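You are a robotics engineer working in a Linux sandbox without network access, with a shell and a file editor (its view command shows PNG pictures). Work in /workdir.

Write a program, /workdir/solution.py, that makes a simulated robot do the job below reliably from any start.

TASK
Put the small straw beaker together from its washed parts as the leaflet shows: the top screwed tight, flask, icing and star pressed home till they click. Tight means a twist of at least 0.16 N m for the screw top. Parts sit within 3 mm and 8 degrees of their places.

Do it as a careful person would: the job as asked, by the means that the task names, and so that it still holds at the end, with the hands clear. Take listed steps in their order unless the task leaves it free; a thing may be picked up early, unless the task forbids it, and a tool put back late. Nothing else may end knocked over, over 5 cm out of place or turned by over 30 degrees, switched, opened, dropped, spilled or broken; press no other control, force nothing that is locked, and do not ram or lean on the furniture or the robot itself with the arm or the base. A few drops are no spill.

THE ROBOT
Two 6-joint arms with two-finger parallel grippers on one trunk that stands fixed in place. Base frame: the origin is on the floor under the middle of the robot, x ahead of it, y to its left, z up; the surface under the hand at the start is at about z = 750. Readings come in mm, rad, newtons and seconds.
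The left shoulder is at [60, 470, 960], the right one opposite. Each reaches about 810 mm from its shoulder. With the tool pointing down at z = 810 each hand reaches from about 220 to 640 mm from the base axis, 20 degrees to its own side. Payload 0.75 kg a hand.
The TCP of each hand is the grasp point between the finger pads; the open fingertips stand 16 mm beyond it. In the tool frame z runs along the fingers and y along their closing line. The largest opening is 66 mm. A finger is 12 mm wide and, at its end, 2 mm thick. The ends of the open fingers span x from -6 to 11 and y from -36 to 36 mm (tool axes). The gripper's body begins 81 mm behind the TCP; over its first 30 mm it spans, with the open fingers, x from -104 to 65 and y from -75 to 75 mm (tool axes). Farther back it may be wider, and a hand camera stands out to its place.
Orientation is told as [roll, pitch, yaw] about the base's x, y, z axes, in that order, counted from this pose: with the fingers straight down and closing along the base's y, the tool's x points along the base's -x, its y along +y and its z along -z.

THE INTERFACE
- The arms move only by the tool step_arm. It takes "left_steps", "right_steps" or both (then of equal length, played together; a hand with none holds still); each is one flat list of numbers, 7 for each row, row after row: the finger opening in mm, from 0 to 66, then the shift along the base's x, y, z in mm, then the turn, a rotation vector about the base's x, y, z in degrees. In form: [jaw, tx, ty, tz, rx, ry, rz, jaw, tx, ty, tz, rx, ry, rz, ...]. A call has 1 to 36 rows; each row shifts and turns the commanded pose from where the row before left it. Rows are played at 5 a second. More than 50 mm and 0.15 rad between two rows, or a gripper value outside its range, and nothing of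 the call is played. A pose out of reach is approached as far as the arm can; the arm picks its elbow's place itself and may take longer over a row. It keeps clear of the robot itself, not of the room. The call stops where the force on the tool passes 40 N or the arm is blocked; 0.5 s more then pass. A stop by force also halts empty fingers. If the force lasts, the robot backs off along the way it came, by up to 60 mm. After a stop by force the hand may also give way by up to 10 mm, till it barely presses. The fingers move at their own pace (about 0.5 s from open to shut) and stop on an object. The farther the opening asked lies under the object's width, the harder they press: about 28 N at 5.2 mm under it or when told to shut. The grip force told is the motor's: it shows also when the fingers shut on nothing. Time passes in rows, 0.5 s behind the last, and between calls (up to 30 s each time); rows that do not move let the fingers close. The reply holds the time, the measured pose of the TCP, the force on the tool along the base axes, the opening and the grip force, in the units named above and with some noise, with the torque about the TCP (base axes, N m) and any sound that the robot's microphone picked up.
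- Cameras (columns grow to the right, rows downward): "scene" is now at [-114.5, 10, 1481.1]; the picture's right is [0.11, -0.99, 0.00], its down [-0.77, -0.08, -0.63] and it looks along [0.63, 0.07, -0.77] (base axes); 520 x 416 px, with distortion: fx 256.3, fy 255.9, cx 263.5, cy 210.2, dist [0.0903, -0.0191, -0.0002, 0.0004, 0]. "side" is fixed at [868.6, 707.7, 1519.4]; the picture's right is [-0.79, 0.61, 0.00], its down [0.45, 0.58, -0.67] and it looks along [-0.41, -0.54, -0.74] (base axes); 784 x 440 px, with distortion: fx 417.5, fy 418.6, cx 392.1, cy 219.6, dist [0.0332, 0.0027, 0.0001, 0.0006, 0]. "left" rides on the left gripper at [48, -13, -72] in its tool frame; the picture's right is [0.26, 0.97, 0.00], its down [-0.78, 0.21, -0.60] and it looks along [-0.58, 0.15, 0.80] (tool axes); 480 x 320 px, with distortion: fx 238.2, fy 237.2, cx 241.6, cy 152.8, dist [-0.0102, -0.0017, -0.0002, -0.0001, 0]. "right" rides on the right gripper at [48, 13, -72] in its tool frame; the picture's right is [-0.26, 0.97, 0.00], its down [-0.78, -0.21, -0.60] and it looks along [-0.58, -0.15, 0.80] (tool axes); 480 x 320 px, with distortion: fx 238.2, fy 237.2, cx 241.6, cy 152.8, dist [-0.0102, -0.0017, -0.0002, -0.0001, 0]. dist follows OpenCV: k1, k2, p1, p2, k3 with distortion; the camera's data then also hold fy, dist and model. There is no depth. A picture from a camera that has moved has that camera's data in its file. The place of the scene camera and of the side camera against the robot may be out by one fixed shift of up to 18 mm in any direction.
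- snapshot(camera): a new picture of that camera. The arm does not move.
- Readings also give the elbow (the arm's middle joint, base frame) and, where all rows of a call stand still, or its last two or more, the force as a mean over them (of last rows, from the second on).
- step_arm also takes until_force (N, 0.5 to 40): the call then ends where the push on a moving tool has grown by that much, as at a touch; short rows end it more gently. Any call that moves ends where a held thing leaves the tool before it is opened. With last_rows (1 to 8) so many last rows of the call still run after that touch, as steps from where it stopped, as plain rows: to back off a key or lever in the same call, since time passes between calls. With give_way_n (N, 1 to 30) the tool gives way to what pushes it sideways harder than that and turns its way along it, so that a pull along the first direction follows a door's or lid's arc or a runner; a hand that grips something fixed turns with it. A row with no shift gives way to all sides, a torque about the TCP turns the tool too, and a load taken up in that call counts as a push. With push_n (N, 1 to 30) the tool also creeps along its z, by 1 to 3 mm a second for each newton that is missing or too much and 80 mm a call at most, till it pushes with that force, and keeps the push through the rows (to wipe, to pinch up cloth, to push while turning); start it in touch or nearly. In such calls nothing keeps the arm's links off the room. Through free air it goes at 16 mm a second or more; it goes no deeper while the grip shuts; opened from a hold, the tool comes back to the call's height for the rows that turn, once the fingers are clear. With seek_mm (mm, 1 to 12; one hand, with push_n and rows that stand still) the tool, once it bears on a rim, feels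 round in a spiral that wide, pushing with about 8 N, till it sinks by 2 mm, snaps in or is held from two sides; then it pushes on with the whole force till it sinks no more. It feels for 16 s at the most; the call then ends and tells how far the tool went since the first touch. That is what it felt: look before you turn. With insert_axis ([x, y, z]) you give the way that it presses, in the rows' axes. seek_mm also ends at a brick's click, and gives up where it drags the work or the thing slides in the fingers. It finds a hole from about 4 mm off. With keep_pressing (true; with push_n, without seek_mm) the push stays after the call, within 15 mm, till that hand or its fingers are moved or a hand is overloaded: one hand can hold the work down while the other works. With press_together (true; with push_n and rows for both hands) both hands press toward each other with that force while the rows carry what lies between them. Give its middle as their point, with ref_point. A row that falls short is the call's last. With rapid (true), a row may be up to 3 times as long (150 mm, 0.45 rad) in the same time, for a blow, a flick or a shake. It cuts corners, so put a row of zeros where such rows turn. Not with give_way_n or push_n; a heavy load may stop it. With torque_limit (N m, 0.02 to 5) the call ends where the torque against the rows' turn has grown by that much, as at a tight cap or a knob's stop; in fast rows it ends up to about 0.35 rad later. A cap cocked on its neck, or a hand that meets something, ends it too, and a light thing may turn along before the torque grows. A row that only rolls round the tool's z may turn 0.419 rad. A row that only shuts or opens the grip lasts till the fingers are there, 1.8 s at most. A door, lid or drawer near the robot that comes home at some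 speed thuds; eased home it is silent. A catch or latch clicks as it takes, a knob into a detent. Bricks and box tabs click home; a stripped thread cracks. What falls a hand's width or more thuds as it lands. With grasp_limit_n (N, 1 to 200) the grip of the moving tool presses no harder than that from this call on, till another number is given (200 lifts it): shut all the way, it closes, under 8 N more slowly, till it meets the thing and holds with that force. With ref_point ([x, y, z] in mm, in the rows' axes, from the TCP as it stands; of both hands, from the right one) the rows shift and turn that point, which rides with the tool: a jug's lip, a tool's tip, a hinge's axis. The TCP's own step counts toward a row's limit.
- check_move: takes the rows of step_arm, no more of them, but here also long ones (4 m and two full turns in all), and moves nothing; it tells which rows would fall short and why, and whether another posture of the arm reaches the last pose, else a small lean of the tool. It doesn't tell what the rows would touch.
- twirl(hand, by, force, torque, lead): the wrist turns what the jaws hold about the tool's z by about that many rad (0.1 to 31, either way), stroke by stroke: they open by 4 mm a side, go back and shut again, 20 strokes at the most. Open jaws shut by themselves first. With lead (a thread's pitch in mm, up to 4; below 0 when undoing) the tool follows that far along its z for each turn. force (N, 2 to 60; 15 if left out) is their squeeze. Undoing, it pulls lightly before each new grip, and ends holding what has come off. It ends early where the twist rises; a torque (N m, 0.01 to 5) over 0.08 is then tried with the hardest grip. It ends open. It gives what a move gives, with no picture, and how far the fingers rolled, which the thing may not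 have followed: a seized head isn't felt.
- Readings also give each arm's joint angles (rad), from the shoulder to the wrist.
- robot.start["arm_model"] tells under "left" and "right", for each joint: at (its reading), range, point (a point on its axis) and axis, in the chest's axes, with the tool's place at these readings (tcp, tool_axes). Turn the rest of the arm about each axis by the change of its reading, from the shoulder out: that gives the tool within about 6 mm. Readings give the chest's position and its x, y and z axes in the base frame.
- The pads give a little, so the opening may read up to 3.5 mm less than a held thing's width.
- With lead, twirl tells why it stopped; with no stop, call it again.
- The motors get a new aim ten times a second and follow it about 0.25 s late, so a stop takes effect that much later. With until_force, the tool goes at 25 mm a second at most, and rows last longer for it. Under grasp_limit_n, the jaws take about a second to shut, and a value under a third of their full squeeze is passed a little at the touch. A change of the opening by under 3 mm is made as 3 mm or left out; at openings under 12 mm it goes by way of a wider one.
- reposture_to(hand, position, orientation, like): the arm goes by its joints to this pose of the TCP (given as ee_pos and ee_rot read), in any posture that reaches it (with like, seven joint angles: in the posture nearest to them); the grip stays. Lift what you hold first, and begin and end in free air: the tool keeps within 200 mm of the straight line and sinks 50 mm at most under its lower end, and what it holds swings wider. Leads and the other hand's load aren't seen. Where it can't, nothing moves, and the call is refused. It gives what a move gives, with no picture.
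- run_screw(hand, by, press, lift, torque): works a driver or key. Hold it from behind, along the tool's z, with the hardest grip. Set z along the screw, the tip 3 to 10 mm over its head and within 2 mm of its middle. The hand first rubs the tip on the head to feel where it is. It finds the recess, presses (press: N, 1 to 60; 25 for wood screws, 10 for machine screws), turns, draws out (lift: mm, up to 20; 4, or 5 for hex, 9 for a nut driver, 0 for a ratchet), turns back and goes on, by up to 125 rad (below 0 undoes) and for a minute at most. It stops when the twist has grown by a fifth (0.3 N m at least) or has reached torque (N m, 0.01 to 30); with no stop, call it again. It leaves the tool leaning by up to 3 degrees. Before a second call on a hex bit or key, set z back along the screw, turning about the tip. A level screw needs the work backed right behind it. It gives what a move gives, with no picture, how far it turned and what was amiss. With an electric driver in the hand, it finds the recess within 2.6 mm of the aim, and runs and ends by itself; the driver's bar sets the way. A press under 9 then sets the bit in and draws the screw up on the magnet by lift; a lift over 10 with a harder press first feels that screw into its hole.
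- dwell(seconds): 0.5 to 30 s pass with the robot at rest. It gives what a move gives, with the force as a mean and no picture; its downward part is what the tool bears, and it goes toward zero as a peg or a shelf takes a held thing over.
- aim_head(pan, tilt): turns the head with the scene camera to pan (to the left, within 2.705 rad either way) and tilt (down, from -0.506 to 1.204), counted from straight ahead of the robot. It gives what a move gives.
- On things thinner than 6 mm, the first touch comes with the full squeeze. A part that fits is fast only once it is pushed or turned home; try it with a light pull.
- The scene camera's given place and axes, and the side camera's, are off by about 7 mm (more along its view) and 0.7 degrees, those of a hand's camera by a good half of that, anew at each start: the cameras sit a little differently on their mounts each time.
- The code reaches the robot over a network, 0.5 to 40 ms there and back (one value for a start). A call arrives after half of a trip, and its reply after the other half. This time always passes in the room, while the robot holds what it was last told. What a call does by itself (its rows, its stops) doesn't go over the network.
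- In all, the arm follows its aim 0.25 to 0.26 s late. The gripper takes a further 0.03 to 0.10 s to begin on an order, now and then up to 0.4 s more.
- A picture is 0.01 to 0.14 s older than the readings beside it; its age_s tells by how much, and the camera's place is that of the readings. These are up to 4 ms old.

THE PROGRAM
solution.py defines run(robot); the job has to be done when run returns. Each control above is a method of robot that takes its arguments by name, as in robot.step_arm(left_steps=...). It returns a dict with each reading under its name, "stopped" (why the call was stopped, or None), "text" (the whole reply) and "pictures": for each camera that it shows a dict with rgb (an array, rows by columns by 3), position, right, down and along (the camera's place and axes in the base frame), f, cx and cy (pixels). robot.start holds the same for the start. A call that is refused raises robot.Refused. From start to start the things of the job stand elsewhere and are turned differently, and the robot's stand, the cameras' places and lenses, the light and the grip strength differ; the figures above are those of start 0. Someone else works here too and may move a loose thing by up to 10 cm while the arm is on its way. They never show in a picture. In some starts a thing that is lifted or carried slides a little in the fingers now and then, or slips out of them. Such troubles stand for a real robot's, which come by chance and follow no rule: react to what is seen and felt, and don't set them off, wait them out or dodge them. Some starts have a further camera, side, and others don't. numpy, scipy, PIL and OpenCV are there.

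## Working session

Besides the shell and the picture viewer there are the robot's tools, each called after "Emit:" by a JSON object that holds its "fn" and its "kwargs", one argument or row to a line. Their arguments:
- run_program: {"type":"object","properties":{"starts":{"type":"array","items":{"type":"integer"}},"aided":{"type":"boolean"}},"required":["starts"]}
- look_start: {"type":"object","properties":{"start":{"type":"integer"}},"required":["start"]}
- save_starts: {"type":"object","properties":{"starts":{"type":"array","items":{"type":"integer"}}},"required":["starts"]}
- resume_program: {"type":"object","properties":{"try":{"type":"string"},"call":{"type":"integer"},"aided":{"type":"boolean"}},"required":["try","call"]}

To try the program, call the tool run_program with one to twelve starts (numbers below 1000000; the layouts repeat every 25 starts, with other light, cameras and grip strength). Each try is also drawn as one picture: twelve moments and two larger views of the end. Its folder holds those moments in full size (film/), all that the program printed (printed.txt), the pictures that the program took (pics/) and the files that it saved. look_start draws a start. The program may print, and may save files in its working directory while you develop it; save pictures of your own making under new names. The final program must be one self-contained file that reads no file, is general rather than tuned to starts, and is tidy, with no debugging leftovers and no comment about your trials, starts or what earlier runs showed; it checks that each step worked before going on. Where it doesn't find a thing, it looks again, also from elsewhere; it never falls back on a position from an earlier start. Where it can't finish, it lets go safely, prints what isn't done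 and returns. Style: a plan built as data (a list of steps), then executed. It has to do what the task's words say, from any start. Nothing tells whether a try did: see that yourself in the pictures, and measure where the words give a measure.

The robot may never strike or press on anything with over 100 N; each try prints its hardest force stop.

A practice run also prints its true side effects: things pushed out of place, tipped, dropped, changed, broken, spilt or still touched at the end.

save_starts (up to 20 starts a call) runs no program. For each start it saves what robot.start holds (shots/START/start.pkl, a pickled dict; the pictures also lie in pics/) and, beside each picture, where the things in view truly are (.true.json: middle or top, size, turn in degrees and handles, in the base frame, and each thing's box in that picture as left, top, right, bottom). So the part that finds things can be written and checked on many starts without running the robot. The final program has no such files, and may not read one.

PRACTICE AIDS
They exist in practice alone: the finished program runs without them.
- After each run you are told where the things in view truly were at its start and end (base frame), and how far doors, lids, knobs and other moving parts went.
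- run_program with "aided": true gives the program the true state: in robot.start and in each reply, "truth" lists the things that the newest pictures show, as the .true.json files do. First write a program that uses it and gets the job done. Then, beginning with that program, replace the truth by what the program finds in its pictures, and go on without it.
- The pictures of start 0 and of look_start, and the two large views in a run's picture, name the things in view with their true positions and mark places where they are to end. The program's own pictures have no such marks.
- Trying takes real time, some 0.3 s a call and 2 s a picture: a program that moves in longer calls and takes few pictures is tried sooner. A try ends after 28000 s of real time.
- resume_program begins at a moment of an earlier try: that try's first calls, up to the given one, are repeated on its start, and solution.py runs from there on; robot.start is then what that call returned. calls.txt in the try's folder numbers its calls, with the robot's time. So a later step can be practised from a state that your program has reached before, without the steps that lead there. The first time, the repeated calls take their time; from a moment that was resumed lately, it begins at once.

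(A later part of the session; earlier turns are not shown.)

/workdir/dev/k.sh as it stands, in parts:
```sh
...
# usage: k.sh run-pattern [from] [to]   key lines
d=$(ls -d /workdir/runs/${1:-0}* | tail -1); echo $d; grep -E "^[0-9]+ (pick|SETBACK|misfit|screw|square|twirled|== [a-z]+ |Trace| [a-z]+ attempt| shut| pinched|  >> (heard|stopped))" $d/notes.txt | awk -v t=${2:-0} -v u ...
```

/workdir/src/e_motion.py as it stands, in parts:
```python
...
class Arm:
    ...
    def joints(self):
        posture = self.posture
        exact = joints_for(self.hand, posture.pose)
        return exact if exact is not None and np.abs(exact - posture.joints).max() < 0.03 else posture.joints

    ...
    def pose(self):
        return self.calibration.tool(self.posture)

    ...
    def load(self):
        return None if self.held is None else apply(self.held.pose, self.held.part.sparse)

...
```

```bash
cd /workdir && awk '$1>=360 && $1<=500' runs/040_start123/notes.txt | grep -vE "guess |landmark" | sed 's/np.float64//g; s/array//g; s/  */ /g' | cut -c1-200 | head -150
```

```text
369 m049 0.80 sieve at [299.6 -5.6 905.1] tilt 0.6 d [ 0.9 -0.6 -0.9] [0.4 0.3 0.4] sq 0.00 true-est [-0.1 -2.1 0.4] tilt 1
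369 m049 0.74 boot at [301.6 -7.9 750.5] tilt 0.2 d [0.1 0.2 0.5] [-0. -0.2 -0. ] sq -0.00 true-est [-0.6 -2.1 -1.1] tilt 0
369 m049 0.88 collar at [301.5 -8.5 865.1] tilt 0.2 d [ 0.3 -0.6 0.1] [-0. -0. -0.2] sq 0.00 true-est [-0.6 -1.5 -1.8] tilt 0
369 parts flask 0.70 [ 0.1 -0.1 0.1] band 0.68 [-0.2 0.5 -0.1] collar 0.88 [ 0.3 -0.6 0.1]
369 glide ahead 12.5 off [ 1.7 -2.3 0. ] twist 0.0 push -0.5
371 glide ahead 5.5 off [ 1.7 -1.5 0. ] twist 0.0 push 1.2
372 glide ahead 4.4 off [ 1.1 -0.9 0. ] twist 0.0 push -2.3
372 glide ahead 2.3 off [ 1.6 -0.1 0. ] twist 0.9 push -0.1
373 glide ahead 1.8 off [-1.3 0.1 0. ] twist 0.0 push 0.7
374 glide ahead 1.7 off [-0.8 -0.9 0. ] twist 0.0 push -0.7
375 glide ahead 2.3 off [-1.3 1.2 0. ] twist 0.0 push -0.1
375 glide ahead 1.5 off [ 0.1 -0.7 0. ] twist 0.0 push 1.5
376 glide ahead 0.7 off [0.6 1. 0. ] twist 0.0 push 0.4
377 glide ahead 0.5 off [0.9 0.4 0. ] twist 0.0 push 0.1
378 glide ahead 0.3 off [0.7 0. 0. ] twist 0.0 push 1.2
378 glide ahead 0.4 off [ 0.7 -0.1 0. ] twist 0.0 push -1.4
379 glide ahead 0.5 off [0.3 0.7 0. ] twist 0.0 push -2.1
380 glide ahead 0.6 off [ 0.6 -0.3 0. ] twist 0.0 push 0.5
380 glide ahead 1.5 off [-0.1 0.3 0. ] twist 0.0 push -1.1
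381 glide ahead 1.1 off [-0.5 0.9 0. ] twist 0.0 push 0.6
382 glide ahead 0.1 off [ 0.2 -0.6 0. ] twist 0.0 push 1.9
383 glide ahead 1.5 off [ 0.1 -0.6 0. ] twist 0.0 push -1.6
383 glide ahead 1.8 off [-0.2 -0.1 0. ] twist 0.0 push -0.7
384 glide ahead 1.7 off [-1.4 1.9 0. ] twist 0.0 push 1.3
385 glide ahead -0.8 off [-1.3 1.3 0. ] twist 0.0 push 1.6
385 glide ahead -1.9 off [-0.5 0. 0. ] twist 0.0 push 1.4
386 glide ahead -1.9 off [-0.5 -0.1 0. ] twist 0.0 push 1.2
387 glide ahead -2.6 off [-0.1 -1.1 0. ] twist 0.0 push 1.1
388 glide ahead -0.5 off [-0.8 -1.4 0. ] twist 0.0 push -1.4
388 glide ahead 0.2 off [-1. 0. 0.] twist 0.0 push -1.2
389 glide ahead 0.2 off [0.1 0.1 0. ] twist 0.0 push 0.6
389 glide ahead 7.2 off [0.1 0.1 0. ] twist 0.0 push 0.6
390 glide ahead 7.2 off [0. 0.4 0. ] twist 0.0 push 1.0
390 glide ahead 3.6 off [ 0.6 -0.8 0. ] twist 0.0 push 0.7
391 glide ahead -1.1 off [ 1.3 -0.5 0. ] twist 0.0 push 0.3
391 glide ahead 91.1 off [ 1.3 -0.5 0. ] twist 0.0 push 0.3
392 glide ahead 82.6 off [0.8 0.3 0. ] twist 0.0 push 1.0
393 glide ahead 72.7 off [ 0.9 -0.3 0. ] twist 0.0 push 0.9
394 met at 67.9 push 7.3 free 0.9
394 sieve attempt 0: 66.8 of 95.2 left; [-1.8 -1.5 0. ]
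394 truth collar [301.0, -10.0, 837.0] 0° [804.0, 871.0]; sieve [302.0, -9.0, 913.0] 2° [861.0, 965.0]
394 glide ahead 53.5 off [-1.8 -1.5 0. ] twist 0.0 push 2.4
395 glide ahead 46.9 off [1. 0.8 0. ] twist 0.0 push 2.5
396 glide ahead 36.3 off [0.7 0.8 0. ] twist 0.0 push 2.0
396 glide ahead 26.7 off [0.5 1.7 0. ] twist 0.0 push 1.7
397 glide ahead 20.4 off [-0.4 1.3 0. ] twist 0.0 push 2.5
398 glide ahead 14.1 off [-0.6 -0.5 0. ] twist 0.0 push 2.9
398 glide ahead 9.4 off [-0.5 -1.2 0. ] twist 0.0 push 3.6
399 glide ahead 4.8 off [-1. -0.9 0. ] twist 0.0 push 3.1
400 glide ahead 1.9 off [0. 0.3 0. ] twist 0.0 push 2.5
401 glide ahead -0.4 off [0.1 0.5 0. ] twist 0.0 push 3.6
401 glide ahead 10.4 off [0.1 0.5 0. ] twist 0.0 push -3.6
401 glide ahead 2.8 off [1.9 2.6 0. ] twist 0.0 push 0.8
402 glide ahead 4.0 off [-0.6 0.3 0. ] twist 0.0 push 1.4
403 glide ahead 1.8 off [-0.2 -0.7 0. ] twist 0.0 push 1.0
404 glide ahead -0.7 off [-0.5 -1.1 0. ] twist 0.0 push 1.5
412 m053 0.77 sieve at [298.4 -7.2 903.8] tilt 2.2 d [ 0.2 -1.5 -0.8] [ 1.8 -0. -0.1] sq -0.00 true-est [ 0.7 -2.2 0.8] tilt 3
412 m053 0.61 boot at [295.7 -11. 750.5] tilt 0.0 d [-5.9 -3.1 0.5] [-0. -0. -0.] sq -0.00 true-est [ 0.3 -2. -1.1] tilt 0
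412 m053 0.90 collar at [296. -11.1 865.3] tilt 0.1 d [ 0.3 -0.2 0.4] [-0. -0. -2.1] sq 0.00 true-est [-0. -1.8 -2. ] tilt 0
412 parts flask 0.75 [ 0.3 -0.2 0. ] band 0.79 [-0.6 0.4 -0.3] collar 0.90 [ 0.3 -0.2 0.4]
412 glide ahead 11.3 off [-2.4 -4. 0. ] twist 2.2 push 0.4
414 glide ahead 13.8 off [-3.1 -0.5 0. ] twist 0.8 push 0.4
415 glide ahead 8.9 off [-0.6 0.7 0. ] twist 0.0 push 0.5
416 glide ahead 0.4 off [ 0.6 -1.1 0. ] twist 0.0 push 0.0
416 glide ahead 0.7 off [-0.8 0.3 0. ] twist 0.0 push -0.4
417 glide ahead 0.5 off [-0.4 -0.4 0. ] twist 0.0 push 0.9
418 glide ahead 0.4 off [0.2 0.3 0. ] twist 0.0 push 0.0
418 glide ahead 0.0 off [0.3 0.3 0. ] twist 0.0 push 1.2
419 glide ahead 0.0 off [0.3 0.3 0. ] twist 0.0 push 0.7
420 glide ahead 0.0 off [0.4 0.1 0. ] twist 0.0 push -0.8
421 glide ahead 0.1 off [0.4 0. 0. ] twist 0.0 push 0.5
421 glide ahead 0.1 off [0.4 0. 0. ] twist 0.0 push 0.0
422 glide ahead 0.2 off [0.3 0. 0. ] twist 0.0 push -0.3
422 glide ahead 7.2 off [0.3 0. 0. ] twist 0.0 push -0.3
423 glide ahead 5.4 off [ 0. -0. 0.] twist 0.0 push 0.9
424 glide ahead 4.2 off [-0.1 -0.1 0. ] twist 0.0 push 0.5
424 glide ahead 2.4 off [ 0. -0.1 0. ] twist 0.0 push 0.1
425 glide ahead 0.2 off [ 0. -0.2 0. ] twist 0.0 push 2.2
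425 glide ahead 92.4 off [ 0. -0.2 0. ] twist 0.0 push 2.2
426 glide ahead 81.5 off [-0.1 -0.9 0. ] twist 0.0 push 0.6
426 glide ahead 73.6 off [-0.2 0.7 0. ] twist 0.0 push 1.2
428 met at 66.6 push 9.9 free 1.2
428 sieve attempt 1: 68.1 of 95.2 left; [-2.1 -1.4 0. ]
428 truth collar [294.0, -16.0, 839.0] 3° [803.0, 875.0]; sieve [297.0, -13.0, 915.0] 3° [862.0, 967.0]
428 glide ahead 52.1 off [-2.1 -1.4 0. ] twist 0.0 push 2.3
429 glide ahead 45.1 off [1.2 1.5 0. ] twist 0.0 push 2.5
430 glide ahead 40.1 off [ 2. -0.2 0. ] twist 0.0 push 2.9
431 glide ahead 31.0 off [0.8 0.9 0. ] twist 0.0 push 1.4
431 glide ahead 22.5 off [0.6 1.1 0. ] twist 0.0 push 1.1
432 glide ahead 14.5 off [ 0.4 -0.2 0. ] twist 0.0 push 1.2
433 glide ahead 5.2 off [-1.3 -0.7 0. ] twist 0.0 push 1.1
434 glide ahead 2.8 off [-1.4 -0.9 0. ] twist 0.0 push 2.9
434 glide ahead 2.5 off [-1. -1.1 0. ] twist 0.0 push 2.3
435 glide ahead 0.7 off [-1.2 0. 0. ] twist 0.0 push 1.8
435 glide ahead 9.3 off [-1.2 0. 0. ] twist 0.0 push -1.8
436 glide ahead 3.3 off [-0.8 0.3 0. ] twist 0.0 push 1.6
436 glide ahead 0.1 off [-0.5 0.6 0. ] twist 0.0 push 1.4
445 m057 0.74 sieve at [291.9 -17.5 906.5] tilt 4.4 d [-1.7 -2.8 -0.9] [ 3.2 -2.2 -2.6] sq -0.00 true-est [ 0. -1.8 0.2] tilt 5
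445 m057 0.61 boot at [288.7 -18.3 750. ] tilt 0.2 d [-6.9 -7.3 0. ] [-0.2 0.2 -0. ] sq -0.00 true-est [ 0.2 -2.7 -0.7] tilt 0
445 m057 0.74 collar at [288.7 -18.6 864.3] tilt 0.1 d [-0.3 -0.5 -0.2] [ 0.1 -0.1 -0. ] sq 0.00 true-est [ 0.3 -3.4 -1. ] tilt 0
445 parts flask 0.57 [0.6 0.7 0.2] band 0.53 [-0.5 0.1 0.2] collar 0.74 [-0.3 -0.5 -0.2]
445 glide ahead 14.3 off [-2.1 0.4 0. ] twist 4.4 push 2.0
446 glide ahead 6.4 off [ 1.2 -0.7 0. ] twist 2.6 push -1.8
447 glide ahead 3.0 off [-1.1 -1.1 0. ] twist 1.1 push -1.7
448 glide ahead 3.3 off [-0.4 0.5 0. ] twist 0.8 push -1.7
448 glide ahead 2.0 off [0.2 0.5 0. ] twist 0.0 push -1.7
449 glide ahead 0.2 off [-0.6 0.3 0. ] twist 0.0 push 1.4
450 glide ahead 0.2 off [-0.5 0.3 0. ] twist 0.0 push 0.7
451 glide ahead 0.2 off [-0.5 0.2 0. ] twist 0.0 push 1.3
451 glide ahead -1.1 off [ 0.3 -0.9 0. ] twist 0.0 push 0.9
452 glide ahead 0.5 off [-0.5 -1.3 0. ] twist 0.0 push -1.4
453 glide ahead 0.5 off [ 0.8 -0.2 0. ] twist 0.0 push -1.9
454 glide ahead 0.7 off [0.6 0.4 0. ] twist 0.0 push -1.5
454 glide ahead 0.7 off [0.2 1.2 0. ] twist 0.0 push 1.0
455 glide ahead -2.5 off [0.4 0.2 0. ] twist 0.0 push 1.0
456 glide ahead -2.4 off [0.4 0.1 0. ] twist 0.0 push 1.1
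456 glide ahead 4.6 off [0.4 0.1 0. ] twist 0.0 push 1.1
456 glide ahead 3.3 off [0.3 0.4 0. ] twist 0.0 push 1.7
457 glide ahead 1.9 off [0.1 0.4 0. ] twist 0.0 push 0.3
458 glide ahead 0.2 off [-0. 0.5 0. ] twist 0.0 push 0.3
458 glide ahead 92.4 off [-0. 0.5 0. ] twist 0.0 push 0.3
459 glide ahead 82.3 off [ 1.5 -0.9 0. ] twist 0.0 push -0.2
460 glide ahead 72.8 off [0.4 0.2 0. ] twist 0.0 push 1.5
460 glide ahead 64.7 off [0.5 0.1 0. ] twist 0.0 push 0.4
461 glide ahead 57.0 off [-0.3 0. 0. ] twist 0.0 push 1.0
462 glide ahead 48.0 off [-0.2 -0.5 0. ] twist 0.0 push 0.4
463 glide ahead 36.9 off [-0.5 -0.4 0. ] twist 0.0 push 1.5
463 glide ahead 26.8 off [-1.5 -0.1 0. ] twist 0.0 push 0.2
464 glide ahead 16.6 off [-0. -0.1 0. ] twist 0.0 push 1.5
466 met at 11.2 push 10.8 free 1.2
466 sieve attempt 2: 10.4 of 95.2 left; [-0.1 1.3 0. ]
466 truth collar [289.0, -22.0, 837.0] 0° [804.0, 870.0]; sieve [290.0, -21.0, 855.0] 1° [804.0, 906.0]
466 glide ahead 109.9 off [-0.1 1.3 0. ] twist 0.0 push -1.4
466 glide ahead 108.2 off [ 1.9 -3.3 0. ] twist 0.0 push 2.9
467 glide ahead 99.7 off [ 1.5 -3.1 0. ] twist 0.0 push 1.9
468 glide ahead 90.3 off [ 2. -0.1 0. ] twist 0.0 push 0.8
469 glide ahead 81.1 off [-0.4 -0.4 0. ] twist 0.0 push 1.7
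469 glide ahead 73.6 off [-0.5 -0.7 0. ] twist 0.0 push 2.2
470 glide ahead 68.6 off [-0.2 -0.3 0. ] twist 0.0 push 2.2
471 glide ahead 57.2 off [-1.3 1.7 0. ] twist 0.0 push 1.3
472 glide ahead 46.8 off [-1.1 1.5 0. ] twist 0.0 push 0.8
472 glide ahead 41.2 off [-1. 0.8 0. ] twist 0.0 push 1.8
473 glide ahead 34.6 off [-1.1 0.9 0. ] twist 0.0 push 1.9
474 glide ahead 26.9 off [-0.5 0. 0. ] twist 0.0 push 1.9
474 glide ahead 15.5 off [-1. 0.4 0. ] twist 0.0 push 1.0
475 glide ahead 8.2 off [-1. 0.1 0. ] twist 0.0 push 1.7
476 glide ahead 3.5 off [0.7 0.5 0. ] twist 0.0 push 1.5
477 glide ahead 1.1 off [1.1 0. 0. ] twist 0.0 push 1.5
477 glide ahead 0.9 off [ 1.1 -0.2 0. ] twist 0.0 push 1.8
478 glide ahead -0.6 off [1. 0. 0.] twist 0.0 push 2.0
```

```bash
cd /workdir && f() { awk -v a=$2 -v b=$3 '$1>=a && $1<=b' runs/$1/notes.txt | grep -vE "guess |landmark" | sed 's/np.float64//g; s/array//g; s/  */ /g' | cut -c1-170; }; f 040_start102 833 875; echo ------; f 040_start105 903 934
```

```text
833 glide ahead 34.8 off [ 2.2 -1.5 0. ] twist 0.9 push 0.2
834 glide ahead 17.0 off [-1.3 0.2 0. ] twist 0.0 push 1.4
835 glide ahead 6.1 off [-1.1 -0.8 0. ] twist 0.0 push 1.4
835 glide ahead 2.4 off [-1.5 -1.3 0. ] twist 0.0 push 0.2
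836 glide ahead 1.9 off [-1. -1.6 0. ] twist 0.0 push 0.5
837 glide ahead 1.4 off [ 0.6 -0.2 0. ] twist 0.0 push 0.2
837 glide ahead 0.4 off [ 0.6 -0.6 0. ] twist 0.0 push 0.2
838 glide ahead 0.4 off [ 0.6 -0.5 0. ] twist 0.0 push 1.6
839 glide ahead 0.5 off [ 0.5 -0.4 0. ] twist 0.0 push 1.3
839 glide ahead 9.2 off [ 0.5 -0.4 0. ] twist 0.0 push 1.3
840 glide ahead 6.2 off [ 0.9 -0.5 0. ] twist 0.0 push 0.3
840 glide ahead 3.4 off [ 0.8 -0. 0. ] twist 0.0 push 1.2
841 glide ahead 3.1 off [0.1 0.9 0. ] twist 0.0 push 1.2
842 glide ahead 3.0 off [-0.3 1.4 0. ] twist 0.0 push 2.9
842 glide ahead 3.0 off [-1. 1.9 0. ] twist 0.0 push 4.6
844 met at 3.1 push 5.7 free 1.2
847 >> stopped in row 1 (left hand): the force on the tool passed its limit at 40 N (the readings are from after the stop); the commanded pose is now the measured one
847 SETBACK seal: the left arm was stopped: stopped in row 1 (left hand): the force on the tool passed its limit at 40 N (the readings are from after the stop); the comma
847 == setback774 call 774 cpu 173 real 1414
849 glide ahead 22.0 off [-0. -0. 0.] twist 0.0 push 0.5
849 glide ahead 12.2 off [-2.1 3.1 -1.4] twist 0.0 push 2.1
850 glide ahead 4.3 off [ 0. 1.3 -0.3] twist 0.0 push 4.5
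851 glide ahead 2.5 off [0.8 0.5 0.1] twist 0.0 push 3.4
852 glide ahead 0.7 off [ 0.4 1. -0.2] twist 0.0 push 2.5
854 pick seal left cost 1.8 direct True lean 30 open 27.5 tool z [ 0.3 -0.42 -0.86] q [ 44. 45. 78. 12. 27. -17.]
856 m102 0.85 seal at [472.8 19.8 773.8] tilt 0.5 d [ 1.4 -4. 0.3] [ 0.7 0.2 -0.9] sq -0.00 true-est [-7.9 -2.8 -2.2] tilt 0
856 glide ahead 49.6 off [ 15.2 -18.3 0. ] twist 0.8 push -0.7
857 glide ahead 43.4 off [ 4.6 -9.8 0. ] twist 0.0 push -0.2
858 glide ahead 24.3 off [ 2.1 -2.8 0. ] twist 0.0 push 1.3
859 glide ahead 8.4 off [ 0.5 -1.2 0. ] twist 0.0 push 1.4
860 glide ahead 2.5 off [-0.4 -0.2 0. ] twist 0.0 push 0.7
860 glide ahead 0.6 off [0.2 0.2 0. ] twist 0.0 push 0.2
860 glide ahead 9.3 off [0.2 0.2 0. ] twist 0.0 push 0.2
861 glide ahead 5.9 off [ 1.1 -0.3 0. ] twist 0.0 push 1.1
862 glide ahead 5.2 off [0.3 1.7 0. ] twist 0.0 push 0.9
862 glide ahead 3.2 off [-0.6 2.4 0. ] twist 0.0 push 1.1
863 glide ahead 2.9 off [-0.2 2.3 0. ] twist 0.7 push -0.2
864 glide ahead 2.6 off [-0.7 -0.2 0. ] twist 0.0 push -0.1
865 glide ahead 2.6 off [-0.7 -0.3 0. ] twist 0.0 push 3.3
866 met at 2.5 push 7.2 free 1.1
870 pinched 2.0 at ((-3.7889718299069273), ([0.31985356, 0.76711302, 0. ]))
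870 glide ahead 14.0 off [0. 0. 0.] twist 0.0 push -2.9
871 glide ahead 12.4 off [ 2.2 -1.8 0. ] twist 1.0 push 2.4
872 glide ahead 3.1 off [ 2. -1.8 0. ] twist 1.0 push 1.3
873 glide ahead 1.2 off [1.3 0.2 0. ] twist 0.0 push 1.4
873 glide ahead 0.3 off [0.3 0.5 0. ] twist 0.0 push 1.1
875 m103 0.97 seal at [473.2 20.6 813.7] tilt 3.5 d [ 0.1 0. -0.2] [-0.5 0.1 -0.3] sq -0.00 true-est [-6.1 -3.5 -3.1] tilt 4
------
905 m103 0.94 seal at [517.4 -5.7 772. ] tilt 0.2 d [-0.8 -0.2 -0.1] [ 0.1 -0.9 0.1] sq 0.00 true-est [-4.4 1.7 -0.4] tilt 0
905 glide ahead 52.6 off [13.9 18.3 0. ] twist 1.3 push 0.4
906 glide ahead 52.6 off [2.6 7. 0. ] twist 0.0 push -0.2
908 glide ahead 32.1 off [0.7 2.5 0. ] twist 0.7 push 0.6
908 glide ahead 14.4 off [-1.5 -0.2 0. ] twist 0.0 push 0.7
909 glide ahead 4.4 off [-1.2 -0.3 0. ] twist 0.0 push 0.8
910 glide ahead 2.1 off [-0.8 -0.4 0. ] twist 0.0 push 1.1
911 glide ahead 0.6 off [ 1.2 -0. 0. ] twist 0.0 push 1.1
911 glide ahead -1.2 off [2.3 0.5 0. ] twist 0.0 push 0.9
912 glide ahead -1.4 off [ 1.4 -0.5 0. ] twist 0.0 push 1.2
913 glide ahead -1.7 off [ 0.9 -1. 0. ] twist 0.0 push 1.3
914 glide ahead -1.5 off [ 1. -1.2 0. ] twist 0.0 push 0.3
914 glide ahead -1.4 off [ 0.9 -1.4 0. ] twist 0.0 push 0.0
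915 glide ahead -5.3 off [0.3 0.5 0. ] twist 0.7 push -1.3
915 glide ahead 3.4 off [0.3 0.5 0. ] twist 0.7 push -1.3
916 glide ahead 3.4 off [-2.1 2. 0. ] twist 0.0 push 0.5
916 glide ahead 3.1 off [-2.5 1.8 0. ] twist 0.0 push 0.7
917 glide ahead 2.8 off [-2.3 1.5 0. ] twist 0.0 push 0.4
918 glide ahead 2.6 off [-2.4 1.5 0. ] twist 0.0 push 3.8
919 glide ahead 2.6 off [-2.7 1.1 0. ] twist 0.0 push 3.7
919 glide ahead 2.5 off [-2.7 1. 0. ] twist 0.0 push 5.4
920 glide ahead 2.5 off [-2.8 1. 0. ] twist 0.0 push 5.6
921 glide ahead 2.5 off [-3.2 0.7 0. ] twist 0.0 push 5.7
922 glide ahead 2.5 off [-3.3 0.7 0. ] twist 0.0 push 7.9
922 glide ahead 2.4 off [-3.3 0.6 0. ] twist 0.0 push 8.0
923 glide ahead 2.4 off [-3.6 0.3 0. ] twist 0.7 push 9.7
924 glide ahead 2.6 off [-3.7 -0.1 0. ] twist 0.8 push 9.8
924 glide ahead 2.5 off [-3.8 -0.3 0. ] twist 0.9 push 10.5
925 glide ahead 2.6 off [-4.6 -0.9 0. ] twist 1.2 push 10.1
926 glide ahead 2.6 off [-5.1 -1.5 0. ] twist 1.4 push 10.2
928 met at 2.5 push 12.4 free 6.7
932 pinched 0.0 at ((-11.020138749065609), ([-3.00551143, -3.0865242 , 0. ]))
932 SETBACK seal: the fingers missed
932 == setback817 call 817 cpu 196 real 1601
934 glide ahead 22.0 off [0. 0. 0.] twist 0.0 push -6.1
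```

```bash
cd /workdir && f() { awk -v a=$2 -v b=$3 '$1>=a && $1<=b' runs/$1/notes.txt | grep -vE "guess |landmark" | sed 's/np.float64//g; s/array//g; s/  */ /g' | cut -c1-170; }; f 040_start105 968 1022; echo -----;  f 040_start105 1060 1104; cat dev/x_seal.py
```

```text
970 pinched 3.2 at ((-5.033168727909583), ([-0.6568213 , 0.55710911, 0. ]))
970 glide ahead 27.9 off [0. 0. 0.] twist 0.0 push -6.8
970 glide ahead 28.0 off [ 1.4 -1.5 0. ] twist 0.8 push 1.8
971 glide ahead 21.2 off [ 1.6 -1.5 0. ] twist 1.1 push 1.6
972 glide ahead 12.5 off [ 0.8 -1.2 0. ] twist 1.0 push 2.1
973 glide ahead 4.1 off [ 0.5 -0.1 0. ] twist 0.0 push 2.5
973 glide ahead 3.1 off [1. 0.1 0. ] twist 0.7 push 1.0
974 glide ahead 1.0 off [0.7 0.7 0. ] twist 0.0 push 2.3
975 glide ahead -0.4 off [0.3 1.1 0. ] twist 0.0 push 2.8
976 m108 0.95 seal at [504.1 3.6 831.1] tilt 32.2 d [ 0.1 0.1 -0.4] [0.1 0.1 0.4] sq -0.00 true-est [-4.3 -0.6 -2.1] tilt 32
981 glide ahead 20.4 off [-3.6 -0.5 0. ] twist 0.9 push 0.5
982 glide ahead 6.8 off [-0.8 0.2 0. ] twist 0.0 push 1.3
982 glide ahead 3.6 off [-0.1 -0.5 0. ] twist 0.0 push 1.3
983 glide ahead 1.3 off [-0.3 -0.1 0. ] twist 0.0 push 1.0
984 glide ahead -0.1 off [-0.3 0.2 0. ] twist 0.0 push 1.4
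993 m111 0.85 seal at [318.7 1.7 908.5] tilt 0.6 d [ 0.1 -0. 0.3] [-0.1 0.4 -0. ] sq -0.00 true-est [-2.7 -0.7 -1.9] tilt 1
993 m111 0.00 boot at [319.4 1.6 751.5] tilt 0.4 d [ 0.5 -1.3 1.5] [-0.3 -0.1 -0. ] sq 0.00 true-est [-4.4 -0.7 -2.2] tilt 0
993 m111 0.53 sieve at [319.7 0.8 795.3] tilt 0.3 d [ 0.4 -1.1 -0.1] [0. 0. 0.3] sq 0.00 true-est [-3.6 -0.1 -0.8] tilt 0
993 parts flask 0.65 [ 0.2 0.3 -0.1] band 0.43 [-0.2 0.3 0. ] collar 0.85 [-0.4 0.5 0.4] sieve 0.53 [ 0.4 -1.1 -0.1]
993 glide ahead 9.3 off [ 0.8 -0.4 0. ] twist 0.0 push 0.4
995 glide ahead 6.1 off [0.8 0.5 0. ] twist 0.0 push 1.1
996 glide ahead 2.3 off [0.9 1.4 0. ] twist 0.0 push 0.4
996 glide ahead 0.1 off [0.2 0.1 0. ] twist 0.0 push 0.2
996 glide ahead 4.0 off [0.2 0.1 0. ] twist 0.0 push 0.2
997 glide ahead 3.1 off [0.1 0.1 0. ] twist 0.0 push 0.6
998 glide ahead 1.6 off [ 0. -0.8 0. ] twist 0.0 push 0.7
999 glide ahead 0.8 off [-0.3 -0.6 0. ] twist 0.0 push 2.3
999 glide ahead 0.7 off [-0.9 -0.1 0. ] twist 0.0 push 2.6
1000 glide ahead 0.4 off [-0.9 0.8 0. ] twist 0.0 push 2.7
1001 glide ahead 0.1 off [-0.7 0.5 0. ] twist 0.0 push 0.6
1002 glide ahead 0.1 off [-0.5 0.4 0. ] twist 0.0 push 0.6
1002 seal attempt 0: 0.1 of 0.9 left; [-0.5 0.4 0. ]
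1002 truth sieve [315.0, 1.0, 845.0] 0° [794.0, 896.0]; seal [316.0, 1.0, 897.0] 1° [894.0, 900.0]
1003 glide ahead 22.0 off [ 0. -0. 0.] twist 0.0 push 1.1
1004 glide ahead 17.7 off [ 1.2 -1.8 0.8] twist 0.8 push 2.6
1004 glide ahead 9.8 off [ 0.3 -0.1 0.1] twist 0.0 push 0.4
1005 glide ahead 2.9 off [-0.6 1.3 -0.6] twist 0.0 push 1.3
1006 glide ahead 1.0 off [ 0. 0.1 -0. ] twist 0.0 push 1.5
1007 glide ahead 0.5 off [ 0.7 -1. 0.4] twist 0.0 push 1.2
1008 m114 0.43 seal at [ 3.224e+02 -4.000e-01 8.923e+02] tilt 6.4 d [ 3.2 0.5 -0.4] [-3. 6.1 0.5] sq 0.00 true-est [-3.7 4.3 1.3] tilt 14
1008 m114 0.00 boot at [319.1 0.9 751.3] tilt 0.2 d [-0.4 -0.7 1.3] [ 0.1 -0.2 -0. ] sq 0.00 true-est [-4. 0.1 -1.9] tilt 0
1008 m114 0.46 sieve at [3.186e+02 6.000e-01 7.950e+02] tilt 0.3 d [-0.4 -0.3 -0.1] [ 0. -0.1 0.4] sq 0.00 true-est [-4.4 0.5 -0.5] tilt 0
1008 parts flask 0.76 [-0. -0.2 -0. ] band 0.69 [ 0. -0. 0.] collar 0.89 [0.2 0.5 0.3] sieve 0.46 [-0.4 -0.3 -0.1]
1008 misfit seal [-0.3 4.3 6.7 0. ] support 0.43
1021 m116 0.42 seal at [321. 1.3 892.9] tilt 8.0 d [2.4 0.6 1. ] [-4.4 7.1 0.3] sq -0.00 true-est [-2.3 2.6 0.8] tilt 14
1021 m116 0.96 boot at [318.7 2.8 750.5] tilt 0.4 d [-0.7 1.2 0.5] [ 0.4 -0.1 0. ] sq 0.00 true-est [-3.7 -1.7 -1.2] tilt 0
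1021 m116 0.61 sieve at [318.1 2.6 794. ] tilt 0.4 d [-0.6 0. -0.3] [ 0. -0.1 -0.2] sq -0.00 true-est [-4. -1.3 0.5] tilt 0
1021 parts flask 0.88 [0.1 0.1 0. ] band 0.87 [ 0. -0.6 0.2] collar 0.91 [-0.2 0.4 0.5] sieve 0.61 [-0.6 0. -0.3]
1021 m116 0.83 seal at [321.9 4.6 894.1] tilt 12.6 d [ 3.4 4.1 -5.8] [-7. 10.8 -0. ] sq 0.00 true-est [-3.4 -0.9 -0.4] tilt 14
1021 m116 0.96 boot at [318.7 2.8 750.5] tilt 0.3 d [-0.7 1.1 0.5] [ 0.3 -0.1 0. ] sq 0.00 true-est [-3.7 -1.7 -1.2] tilt 0
1021 m116 0.62 sieve at [318.2 2.6 794. ] tilt 0.4 d [-0.6 -0. -0.3] [-0. -0.1 -0.1] sq 0.00 true-est [-4. -1.3 0.5] tilt 0
1021 parts flask 0.88 [0.1 0.1 0. ] band 0.87 [-0. -0.6 0.2] collar 0.92 [-0.3 0.3 0.5] sieve 0.62 [-0.6 -0. -0.3]
1021 misfit seal [ 2.5 4.8 12.9 0. ] closer look 0.83
1021 SETBACK seal: the seal is not home
1021 == setback898 call 898 cpu 204 real 1739
-----
1070 m121 0.85 seal at [ 3.178e+02 -4.000e-01 9.092e+02] tilt 1.2 d [ 0.2 0.1 -0.2] [-0.8 -0.6 0.7] sq 0.00 true-est [-2.8 0.4 -1.6] tilt 1
1070 m121 0.83 boot at [3.185e+02 4.000e-01 7.510e+02] tilt 0.5 d [-0.2 -2.6 1. ] [ 0.5 -0.1 -0. ] sq 0.00 true-est [-3.5 1.7 -1.6] tilt 0
1070 m121 0.65 sieve at [ 3.181e+02 -2.000e-01 7.945e+02] tilt 0.5 d [-0.5 -0.2 -0.3] [-0. -0.1 0.3] sq -0.00 true-est [-3.9 1.6 0. ] tilt 0
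1070 parts flask 0.80 [ 0.4 -0.1 -0. ] band 0.83 [-0.1 -0.5 0. ] collar 0.86 [-0. 0.8 0.5] sieve 0.65 [-0.5 -0.2 -0.3]
1070 glide ahead 10.7 off [-0. -0.7 0. ] twist 1.2 push 0.4
1072 glide ahead 7.4 off [-2.3 -0.5 0. ] twist 0.0 push 0.9
1072 glide ahead 5.7 off [-0.9 0.7 0. ] twist 0.9 push -0.9
1073 glide ahead 3.7 off [-0.8 0.6 0. ] twist 0.0 push 0.7
1074 glide ahead 2.2 off [ 0.5 -0.7 0. ] twist 0.0 push 1.5
1075 glide ahead 1.0 off [ 0.7 -0.6 0. ] twist 0.0 push 0.7
1075 glide ahead 0.7 off [ 1.4 -0.1 0. ] twist 0.0 push 1.2
1076 glide ahead 0.5 off [1.2 0.2 0. ] twist 0.0 push -0.5
1077 glide ahead 0.8 off [ 0.8 -0.1 0. ] twist 0.0 push -0.1
1078 glide ahead 0.9 off [ 0.4 -0.9 0. ] twist 0.0 push 0.0
1078 glide ahead 1.0 off [ 0.3 -1. 0. ] twist 0.0 push -1.0
1079 glide ahead 1.5 off [-0.8 -0.5 0. ] twist 0.0 push 0.4
1080 glide ahead 0.7 off [ 0.1 -0.3 0. ] twist 0.0 push -0.4
1080 glide ahead -0.5 off [-0.2 0. 0. ] twist 0.0 push -0.2
1080 glide ahead 3.4 off [-0.2 0. 0. ] twist 0.0 push -0.2
1081 glide ahead 2.5 off [0.5 0.8 0. ] twist 0.0 push 1.2
1082 glide ahead 2.3 off [0. 0.2 0. ] twist 0.0 push 0.3
1083 glide ahead 2.0 off [-1.1 -0.4 0. ] twist 0.0 push 1.7
1083 glide ahead 1.9 off [-1.2 -0.3 0. ] twist 0.0 push 2.4
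1084 glide ahead 1.8 off [-1.3 -0.7 0. ] twist 0.0 push 2.4
1085 glide ahead 1.6 off [-1.4 -1.1 0. ] twist 0.7 push 4.0
1086 glide ahead 1.6 off [-1.5 -1.3 0. ] twist 0.8 push 5.8
1086 glide ahead 1.5 off [-1.4 -1.4 0. ] twist 0.9 push 4.8
1087 glide ahead 1.8 off [-1.4 -1.9 0. ] twist 1.1 push 5.9
1088 glide ahead 1.8 off [-1.5 -2.2 0. ] twist 1.2 push 7.4
1088 glide ahead 1.7 off [-1.4 -2.7 0. ] twist 1.2 push 7.9
1089 glide ahead 1.7 off [-1.4 -3.1 0. ] twist 1.4 push 8.5
1090 glide ahead 1.8 off [-1.6 -3.4 0. ] twist 1.5 push 9.0
1091 glide ahead 1.7 off [-1.5 -3.5 0. ] twist 1.5 push 9.3
1092 glide ahead 1.8 off [-1.6 -3.7 0. ] twist 1.6 push 9.5
1092 glide ahead 1.6 off [-1.6 -4.4 0. ] twist 1.7 push 10.6
1093 glide ahead 1.8 off [-1.8 -5.1 0. ] twist 2.1 push 10.8
1094 glide ahead 1.9 off [-1.8 -5.4 0. ] twist 2.2 push 12.3
1095 met at 1.8 push 13.6 free 7.8
1095 seal attempt 0: 1.5 of 0.9 left; [-1.3 -4.7 0. ]
1095 truth sieve [315.0, 4.0, 845.0] 1° [794.0, 896.0]; seal [316.0, 4.0, 897.0] 1° [894.0, 900.0]
1096 glide ahead 22.0 off [-0. -0. -0.] twist 0.0 push -9.1
1097 glide ahead 21.5 off [2.5 3.7 1.6] twist 1.2 push -3.1
1098 glide ahead 17.3 off [0.9 7.8 3.6] twist 1.8 push 0.5
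1099 glide ahead 18.9 off [-1.5 6.7 3.3] twist 1.3 push -2.9
1100 glide ahead 13.5 off [-0.1 4.4 2.1] twist 1.1 push 1.3
1100 glide ahead 5.7 off [0.4 0.5 0.2] twist 0.0 push 1.7
1101 glide ahead 2.4 off [ 0.1 -0.8 -0.4] twist 0.0 push 2.2
1102 glide ahead 1.1 off [-0.8 -0.6 -0.2] twist 0.0 push 1.2
1102 glide ahead -0.2 off [-0.7 -0.7 -0.3] twist 0.0 push 0.8
1104 m124 0.83 seal at [320.1 1.4 891.7] tilt 0.1 d [-0.8 -4.4 -1.5] [-1.6 0.5 0. ] sq 0.00 true-est [-4.1 1.6 -0.1] tilt 0
1104 m124 0.83 boot at [320.6 1.6 750.6] tilt 0.2 d [2. 1.2 0.6] [ 0.1 -0.2 -0. ] sq 0.00 true-est [-5.6 1.4 -1.3] tilt 0
1104 m124 0.57 sieve at [320.7 1.9 794.4] tilt 0.2 d [ 0.2 0.3 -0. ] [-0. 0. -0.] sq 0.00 true-est [-4.5 1.2 0.1] tilt 0
1104 parts flask 0.83 [-0.1 -0.2 0. ] band 0.71 [-0. -0.4 0. ] collar 0.82 [0.4 0.3 0.2] sieve 0.57 [ 0.2 0.3 -0. ]
1104 misfit seal [-0.3 0.5 0.2 0. ] support 0.83
1104 == top call 980 cpu 209 real 1952
1104 pick top left cost 1.3 direct True lean 10 open 66.0 tool z [ 0.13 -0.11 -0.98] q [44. 51. 65. -2. 55. 5.]

def run(robot):
  try:
    job=load_job(robot,RESUME); arm=job.arms[1]
    def st(tag):
        peek(job,'right',tag); t=DBG['truth']['seal']; note(f"{tag} w {arm.posture.width} F {job.rig.reading['right_gripper_force']} f {arm.force} tip {apply(arm.pose,pad).round(1)} truth {t['centre']} {t['tilt']} {t['foot_top_z']} board {DBG['truth']['board']['centre']}")
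    pad=np.array([7.5,0,17.8]); R=tool_rotation(40*DEG,30*DEG)
    def tool_at(P,r,z): return frame(P[:3,3]+z*Z+r*R[:,1]-R@pad,R)
    job.travel(arm,arm.solve(backed_off(tool_at(job.things['seal'].pose,20,5),50)))
    for k in range(3):
        arm.set_jaw(40); seen=job.things['seal']=job.things['seal'].anew(LOOSE); job.measure([job.rig.view('right')],[seen]); P=seen.pose.copy(); P[2,3]=772
        r=20.0; arm.jaw=13; T=tool_at(P,r,4.2)
        arm.glide(shifted(T,8*Z),-Z,pad,within=.7); left=arm.glide(shifted(T,-.7*Z),-Z,pad,within=1,pace=2.5,feel=4); st(f'touch {left:.1f}')
        arm.set_jaw(5); st('half')
        arm.nudge(pad,-2*Z); arm.nudge(pad,-1.5*Z); st('down')
        arm.set_jaw(0); st('shut')
        try: arm.glide(shifted(arm.pose,18*Z),Z,pad,within=4,pace=6)
        except Setback: pass
        st('up')
        if DBG['truth']['seal']['centre'][2]>782:
            b=arm.held=Body(PARTS['seal'],inverse(arm.pose)@shifted(P,18*Z),HELD,'right'); job.measure([job.rig.view('right')],[b])
            arm.glide(shifted(P,7*Z)@inverse(b.pose),-Z,pad,within=.6);  arm.glide(shifted(P,2*Z)@inverse(b.pose),-Z,pad,pace=2,feel=4); arm.held=None
        arm.set_jaw(9); arm.glide(shifted(T,12*Z),Z,pad,within=5); arm.glide(backed_off(T,50),-way_in(T),pad,within=5)
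  except Exception: note(traceback.format_exc()); st('end')
```

```bash
cd /workdir && ls runs/040_start102 | grep -v "^m[0-9]" ; cat runs/040_start102/printed.txt | tail; sed -n 768,776p runs/040_start102/calls.txt | cut -c1-250
```

```text
calls.txt
film
film.png
joints.pkl
notes.txt
pics
printed.txt
solution.py
state_band.pkl
state_boot.pkl
state_collar.pkl
state_end.pkl
state_flask.pkl
state_icing.pkl
state_loop.pkl
state_seal.pkl
state_setback308.pkl
state_setback436.pkl
state_setback451.pkl
state_setback641.pkl
state_setback774.pkl
state_sieve.pkl
state_star.pkl
state_straw.pkl
state_surveyed.pkl
state_top.pkl
views.pkl
collar: the beaker was not where it had been
sieve: the beaker is not seen standing
sieve: the beaker is not seen standing
sieve: the sieve did not go onto the flask
seal: the left arm was stopped: stopped in row 1 (left hand): the force on the tool passed its limit at 40 N (the readings are from after the stop); the commanded pose is now the measured one
built 11 t 1472.1
768 842.4 s step_arm
769 843.1 s step_arm
770 843.9 s step_arm
771 845.2 s step_arm
772 845.9 s step_arm
773 846.6 s step_arm
774 847.4 s step_arm
775 848.7 s step_arm
776 849.4 s step_arm
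```

View /workdir/start0/pics/000_scene.png

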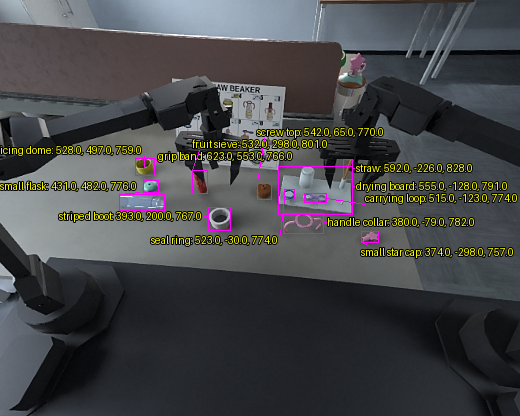

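```bash
cd /workdir && cat > /tmp/j.py <<'E'
import pickle,sys,numpy as np
np.set_printoptions(precision=1,suppress=True)
f=open(f'/workdir/runs/{sys.argv[1]}/joints.pkl','rb'); a,b=map(float,sys.argv[2:4])
while True:
    try: h,t,aim,pose,j,F,T,n=pickle.load(f)
    except EOFError: break
    if a<=t<=b: print(h,round(t,1),n,pose[:3,3],'F',F,'T',T,'dq',(aim-j)*1000)
E
python /tmp/j.py 040_start102 839 850; echo; python /tmp/j.py 040_start102 860 872; echo; python /tmp/j.py 040_start123 391 397;echo; python /tmp/j.py 040_start123 463 469
```

```text
left 839.5 1 [478.2  37.9 798.1] F [-2.6  2.8  0.3] T [0.05, 0.02, -0.02] dq [  2.3  -9.8 -17.7  10.7  -7.5 -12.9]
left 840.3 1 [478.3  37.4 795.3] F [-2.   3.   1.2] T [0.03, 0.05, -0.02] dq [  0.4  -9.7 -19.1  12.3  -6.2 -16. ]
left 841.0 1 [479.   36.5 795. ] F [-3.5  3.4  1.2] T [0.0, 0.04, 0.01] dq [ -1.3  -8.7 -16.6  10.3  -7.7 -15.8]
left 841.7 1 [479.4  36.1 794.9] F [-4.2  4.   2.9] T [0.0, 0.05, -0.04] dq [ -0.5  -7.1 -13.2   5.1  -8.7 -10.5]
left 842.4 1 [480.   35.7 794.9] F [-3.2  4.   4.6] T [0.05, 0.1, 0.02] dq [ -0.3  -4.7 -13.7   5.3  -3.5 -10.3]
left 843.1 1 [480.6  35.1 794.9] F [-3.5  4.3  5.7] T [0.05, 0.12, 0.0] dq [ -0.3  -3.5 -10.5   5.6  -3.8 -10.5]
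left 843.9 1 [480.6  35.  794.9] F [-1.   0.1  0.6] T [0.02, 0.02, -0.05] dq [  0.8 -18.7 -10.3  -2.9  -1.3   6.7]
left 845.2 3 [479.9  34.7 794.6] F [-0.9  0.1  0.2] T [-0.01, -0.03, 0.05] dq [ -0.4 -19.1 -10.   -2.6  -3.2   2.8]
left 845.9 1 [481.   35.  791.3] F [-0.7  0.9  1.4] T [0.03, 0.03, -0.01] dq [ 0.8 -7.9 -6.7  0.6 -1.   1. ]
left 846.6 1 [481.9  35.1 790.8] F [0.1 0.5 3.5] T [0.05, 0.04, -0.04] dq [ 2.2 -6.5 -6.9 -0.9  2.1  3.7]
left 847.4 3 [481.6  34.1 791.8] F [-0.6  0.8  2.2] T [-0.05, -0.04, 0.04] dq [ 1.8 -5.7 -5.  -8.5  0.5  9.3]
left 848.7 3 [483.   35.6 791.9] F [ 0.  -0.1 -0.5] T [0.0, -0.02, -0.01] dq [ 1.7  0.4 -0.4 12.  -0.2 -7.7]
left 849.4 1 [482.6  35.1 802.4] F [ 2.8 -2.8 -0.7] T [0.02, -0.01, -0.03] dq [  0.9 -19.3  11.8   9.5   4.1  -4.6]

left 860.4 1 [482.6  30.9 801.7] F [-1.8  3.3  0.2] T [-0.02, -0.04, 0.01] dq [  6.3  -8.9 -17.4  -2.4   2.1   0.5]
left 861.1 1 [481.8  31.3 798.3] F [-1.4  2.1  1.1] T [0.04, 0.03, -0.01] dq [  3.8 -10.1 -14.6   2.9  -3.3  -7.6]
left 861.8 1 [482.5  29.4 797.6] F [-3.   2.6  0.9] T [0.06, 0.04, 0.01] dq [  1.1  -8.7 -21.9  -5.1  -1.7   4.5]
left 862.5 1 [483.4  28.8 795.6] F [-2.   2.6  1.1] T [-0.03, 0.0, 0.01] dq [  1.8  -9.6 -16.2  -8.3   2.2   8. ]
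left 863.2 1 [483.   28.9 795.3] F [ 3.5 -4.  -0.2] T [-0.03, 0.0, 0.02] dq [ -2.  -34.   -1.4  -9.8  -1.4  11.4]
left 864.0 1 [483.4  31.3 795. ] F [ 2.5 -2.5 -0.1] T [-0.03, -0.04, -0.01] dq [ -2.2 -34.   -2.   -1.8  -0.4   3.2]
left 864.7 1 [483.4  31.4 795. ] F [ 1.9 -0.9  3.3] T [0.05, 0.05, -0.04] dq [  2.  -19.5  -3.8  -3.4   1.9   2.8]
left 865.4 1 [483.5  31.5 794.9] F [-0.6  1.4  7.2] T [0.08, 0.17, -0.06] dq [  1.9 -10.1  -5.8  -0.8   3.5  -1.4]
left 866.1 1 [483.3  31.7 795. ] F [ 1.2 -0.9  2.8] T [-0.09, -0.03, 0.0] dq [  1.8 -21.5  -5.2   0.6   1.5  -4.1]
left 867.4 3 [481.9  30.9 794.7] F [ 1.9 -1.6 -0.1] T [-0.03, 0.03, 0.04] dq [  1.1 -21.3  -6.9 -11.2   1.5   5.7]
left 868.1 1 [481.5  31.6 793.8] F [0.9 0.8 2.3] T [0.0, -0.02, -0.03] dq [-0.3 -5.8 -9.5  2.5 -2.4 -2.1]
left 868.8 1 [482.   31.3 793.5] F [-1.   0.   2.5] T [0.01, 0.05, 0.0] dq [ -0.2  -3.9 -10.2   2.6   0.6  -3.9]
left 870.1 3 [482.3  30.4 793.3] F [0.  0.3 2.9] T [-0.04, -0.12, 0.01] dq [-0.6 -6.6 -6.   0.9 -0.1 -4.6]
left 871.1 2 [480.3  32.  795. ] F [ 1.1 -0.2 -2.4] T [-0.03, -0.06, 0.04] dq [ -0.9 -38.4 -16.2  -2.9  -5.    7.1]
left 871.8 1 [480.5  31.9 804.2] F [ 0.8 -1.1 -1.3] T [-0.02, -0.02, -0.02] dq [ -1.4 -34.9 -18.4   0.4  -4.9   6.2]

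left 391.2 1 [302.  -12.1 989.1] F [-0.3  1.6  0.3] T [-0.01, -0.1, -0.01] dq [  4.2 -10.5  -7.5  -2.4  -3.2   9. ]
left 391.9 1 [302.3 -12.7 980.6] F [-0.1 -1.4  1. ] T [0.06, -0.02, 0.02] dq [-0.1 -9.2 -4.9 -1.8 -5.1  5.1]
left 392.6 1 [302.2 -12.2 970.6] F [ 0.3 -1.3  0.9] T [0.05, -0.07, 0.0] dq [-1.4 -7.2 -8.3 -1.4 -3.8  2.8]
left 393.3 1 [304.6 -13.9 965.8] F [ 0.6 -1.2  7.3] T [0.04, 0.09, 0.01] dq [ 0.7 -5.2  4.5 -2.5 -6.4  1.8]
left 394.1 1 [304.7 -11.1 965.7] F [-0.6  3.1 -2.4] T [-0.01, -0.02, -0.03] dq [  2.  -19.6 -21.5   0.8  -1.6   2.2]
left 394.8 1 [301.9 -13.3 972.3] F [-2.3  3.6 -2.5] T [-0.04, -0.04, -0.02] dq [  5.4 -10.9 -27.1   0.5   4.4   8.1]
left 395.5 1 [302.  -13.4 982.9] F [-1.9  4.2 -2. ] T [-0.01, -0.03, 0.06] dq [ -3.4 -17.  -18.1   4.   -4.6  -4.5]
left 396.2 1 [302.3 -13.9 992.5] F [-2.2  4.3 -1.7] T [-0.05, 0.03, -0.01] dq [ -4.  -18.4 -11.3   2.7  -8.3  -4.4]
left 397.0 1 [303.1 -13.3 998.8] F [-1.3  2.7 -2.5] T [-0.04, -0.01, 0.05] dq [ -4.  -25.  -17.2   3.5  -0.4  -6.3]

left 463.4 1 [292.6 -22.2 922.7] F [ 0.3 -0.9  0.2] T [0.02, 0.01, -0.01] dq [ 5.6 -8.7 -3.8 -3.4 -1.7  9.1]
left 464.1 1 [291.1 -22.2 912.5] F [ 0.4 -2.2  1.5] T [0.01, 0.03, -0.06] dq [ 5.8 -8.3 -5.1 -3.3 -0.8  8.1]
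left 464.8 1 [290.4 -24.5 907.1] F [-0.2 -1.1 10.8] T [0.05, 0.27, -0.03] dq [ 2.8 -3.2  0.4 -2.2 -0.4  9.7]
left 465.8 2 [290.8 -23.1 907.3] F [ 1.8 -2.6  1.4] T [-0.01, 0.08, 0.04] dq [  4.6 -26.4 -21.8  -1.4  10.1   2.4]
left 466.5 1 [289.5 -20.  909. ] F [-0.5  0.5 -2.9] T [-0.04, 0.02, 0.06] dq [  1.4 -31.9 -32.3   0.4  10.7  -0.9]
left 467.2 1 [289.7 -20.2 917.5] F [-0.9  0.  -1.9] T [-0.03, 0.01, 0.03] dq [  0.8 -30.7 -32.7   2.3   9.8   0.3]
left 467.9 1 [289.7 -22.7 926.9] F [-1.8  4.1 -0.8] T [-0.03, -0.07, 0.02] dq [  0.6  -5.  -37.2  -4.4  11.3  -0.3]
left 468.6 1 [292.1 -22.6 936.1] F [-1.8  2.7 -1.7] T [-0.03, 0.02, 0.04] dq [ -1.3 -13.5 -31.3  -2.8   4.4   1.3]
```

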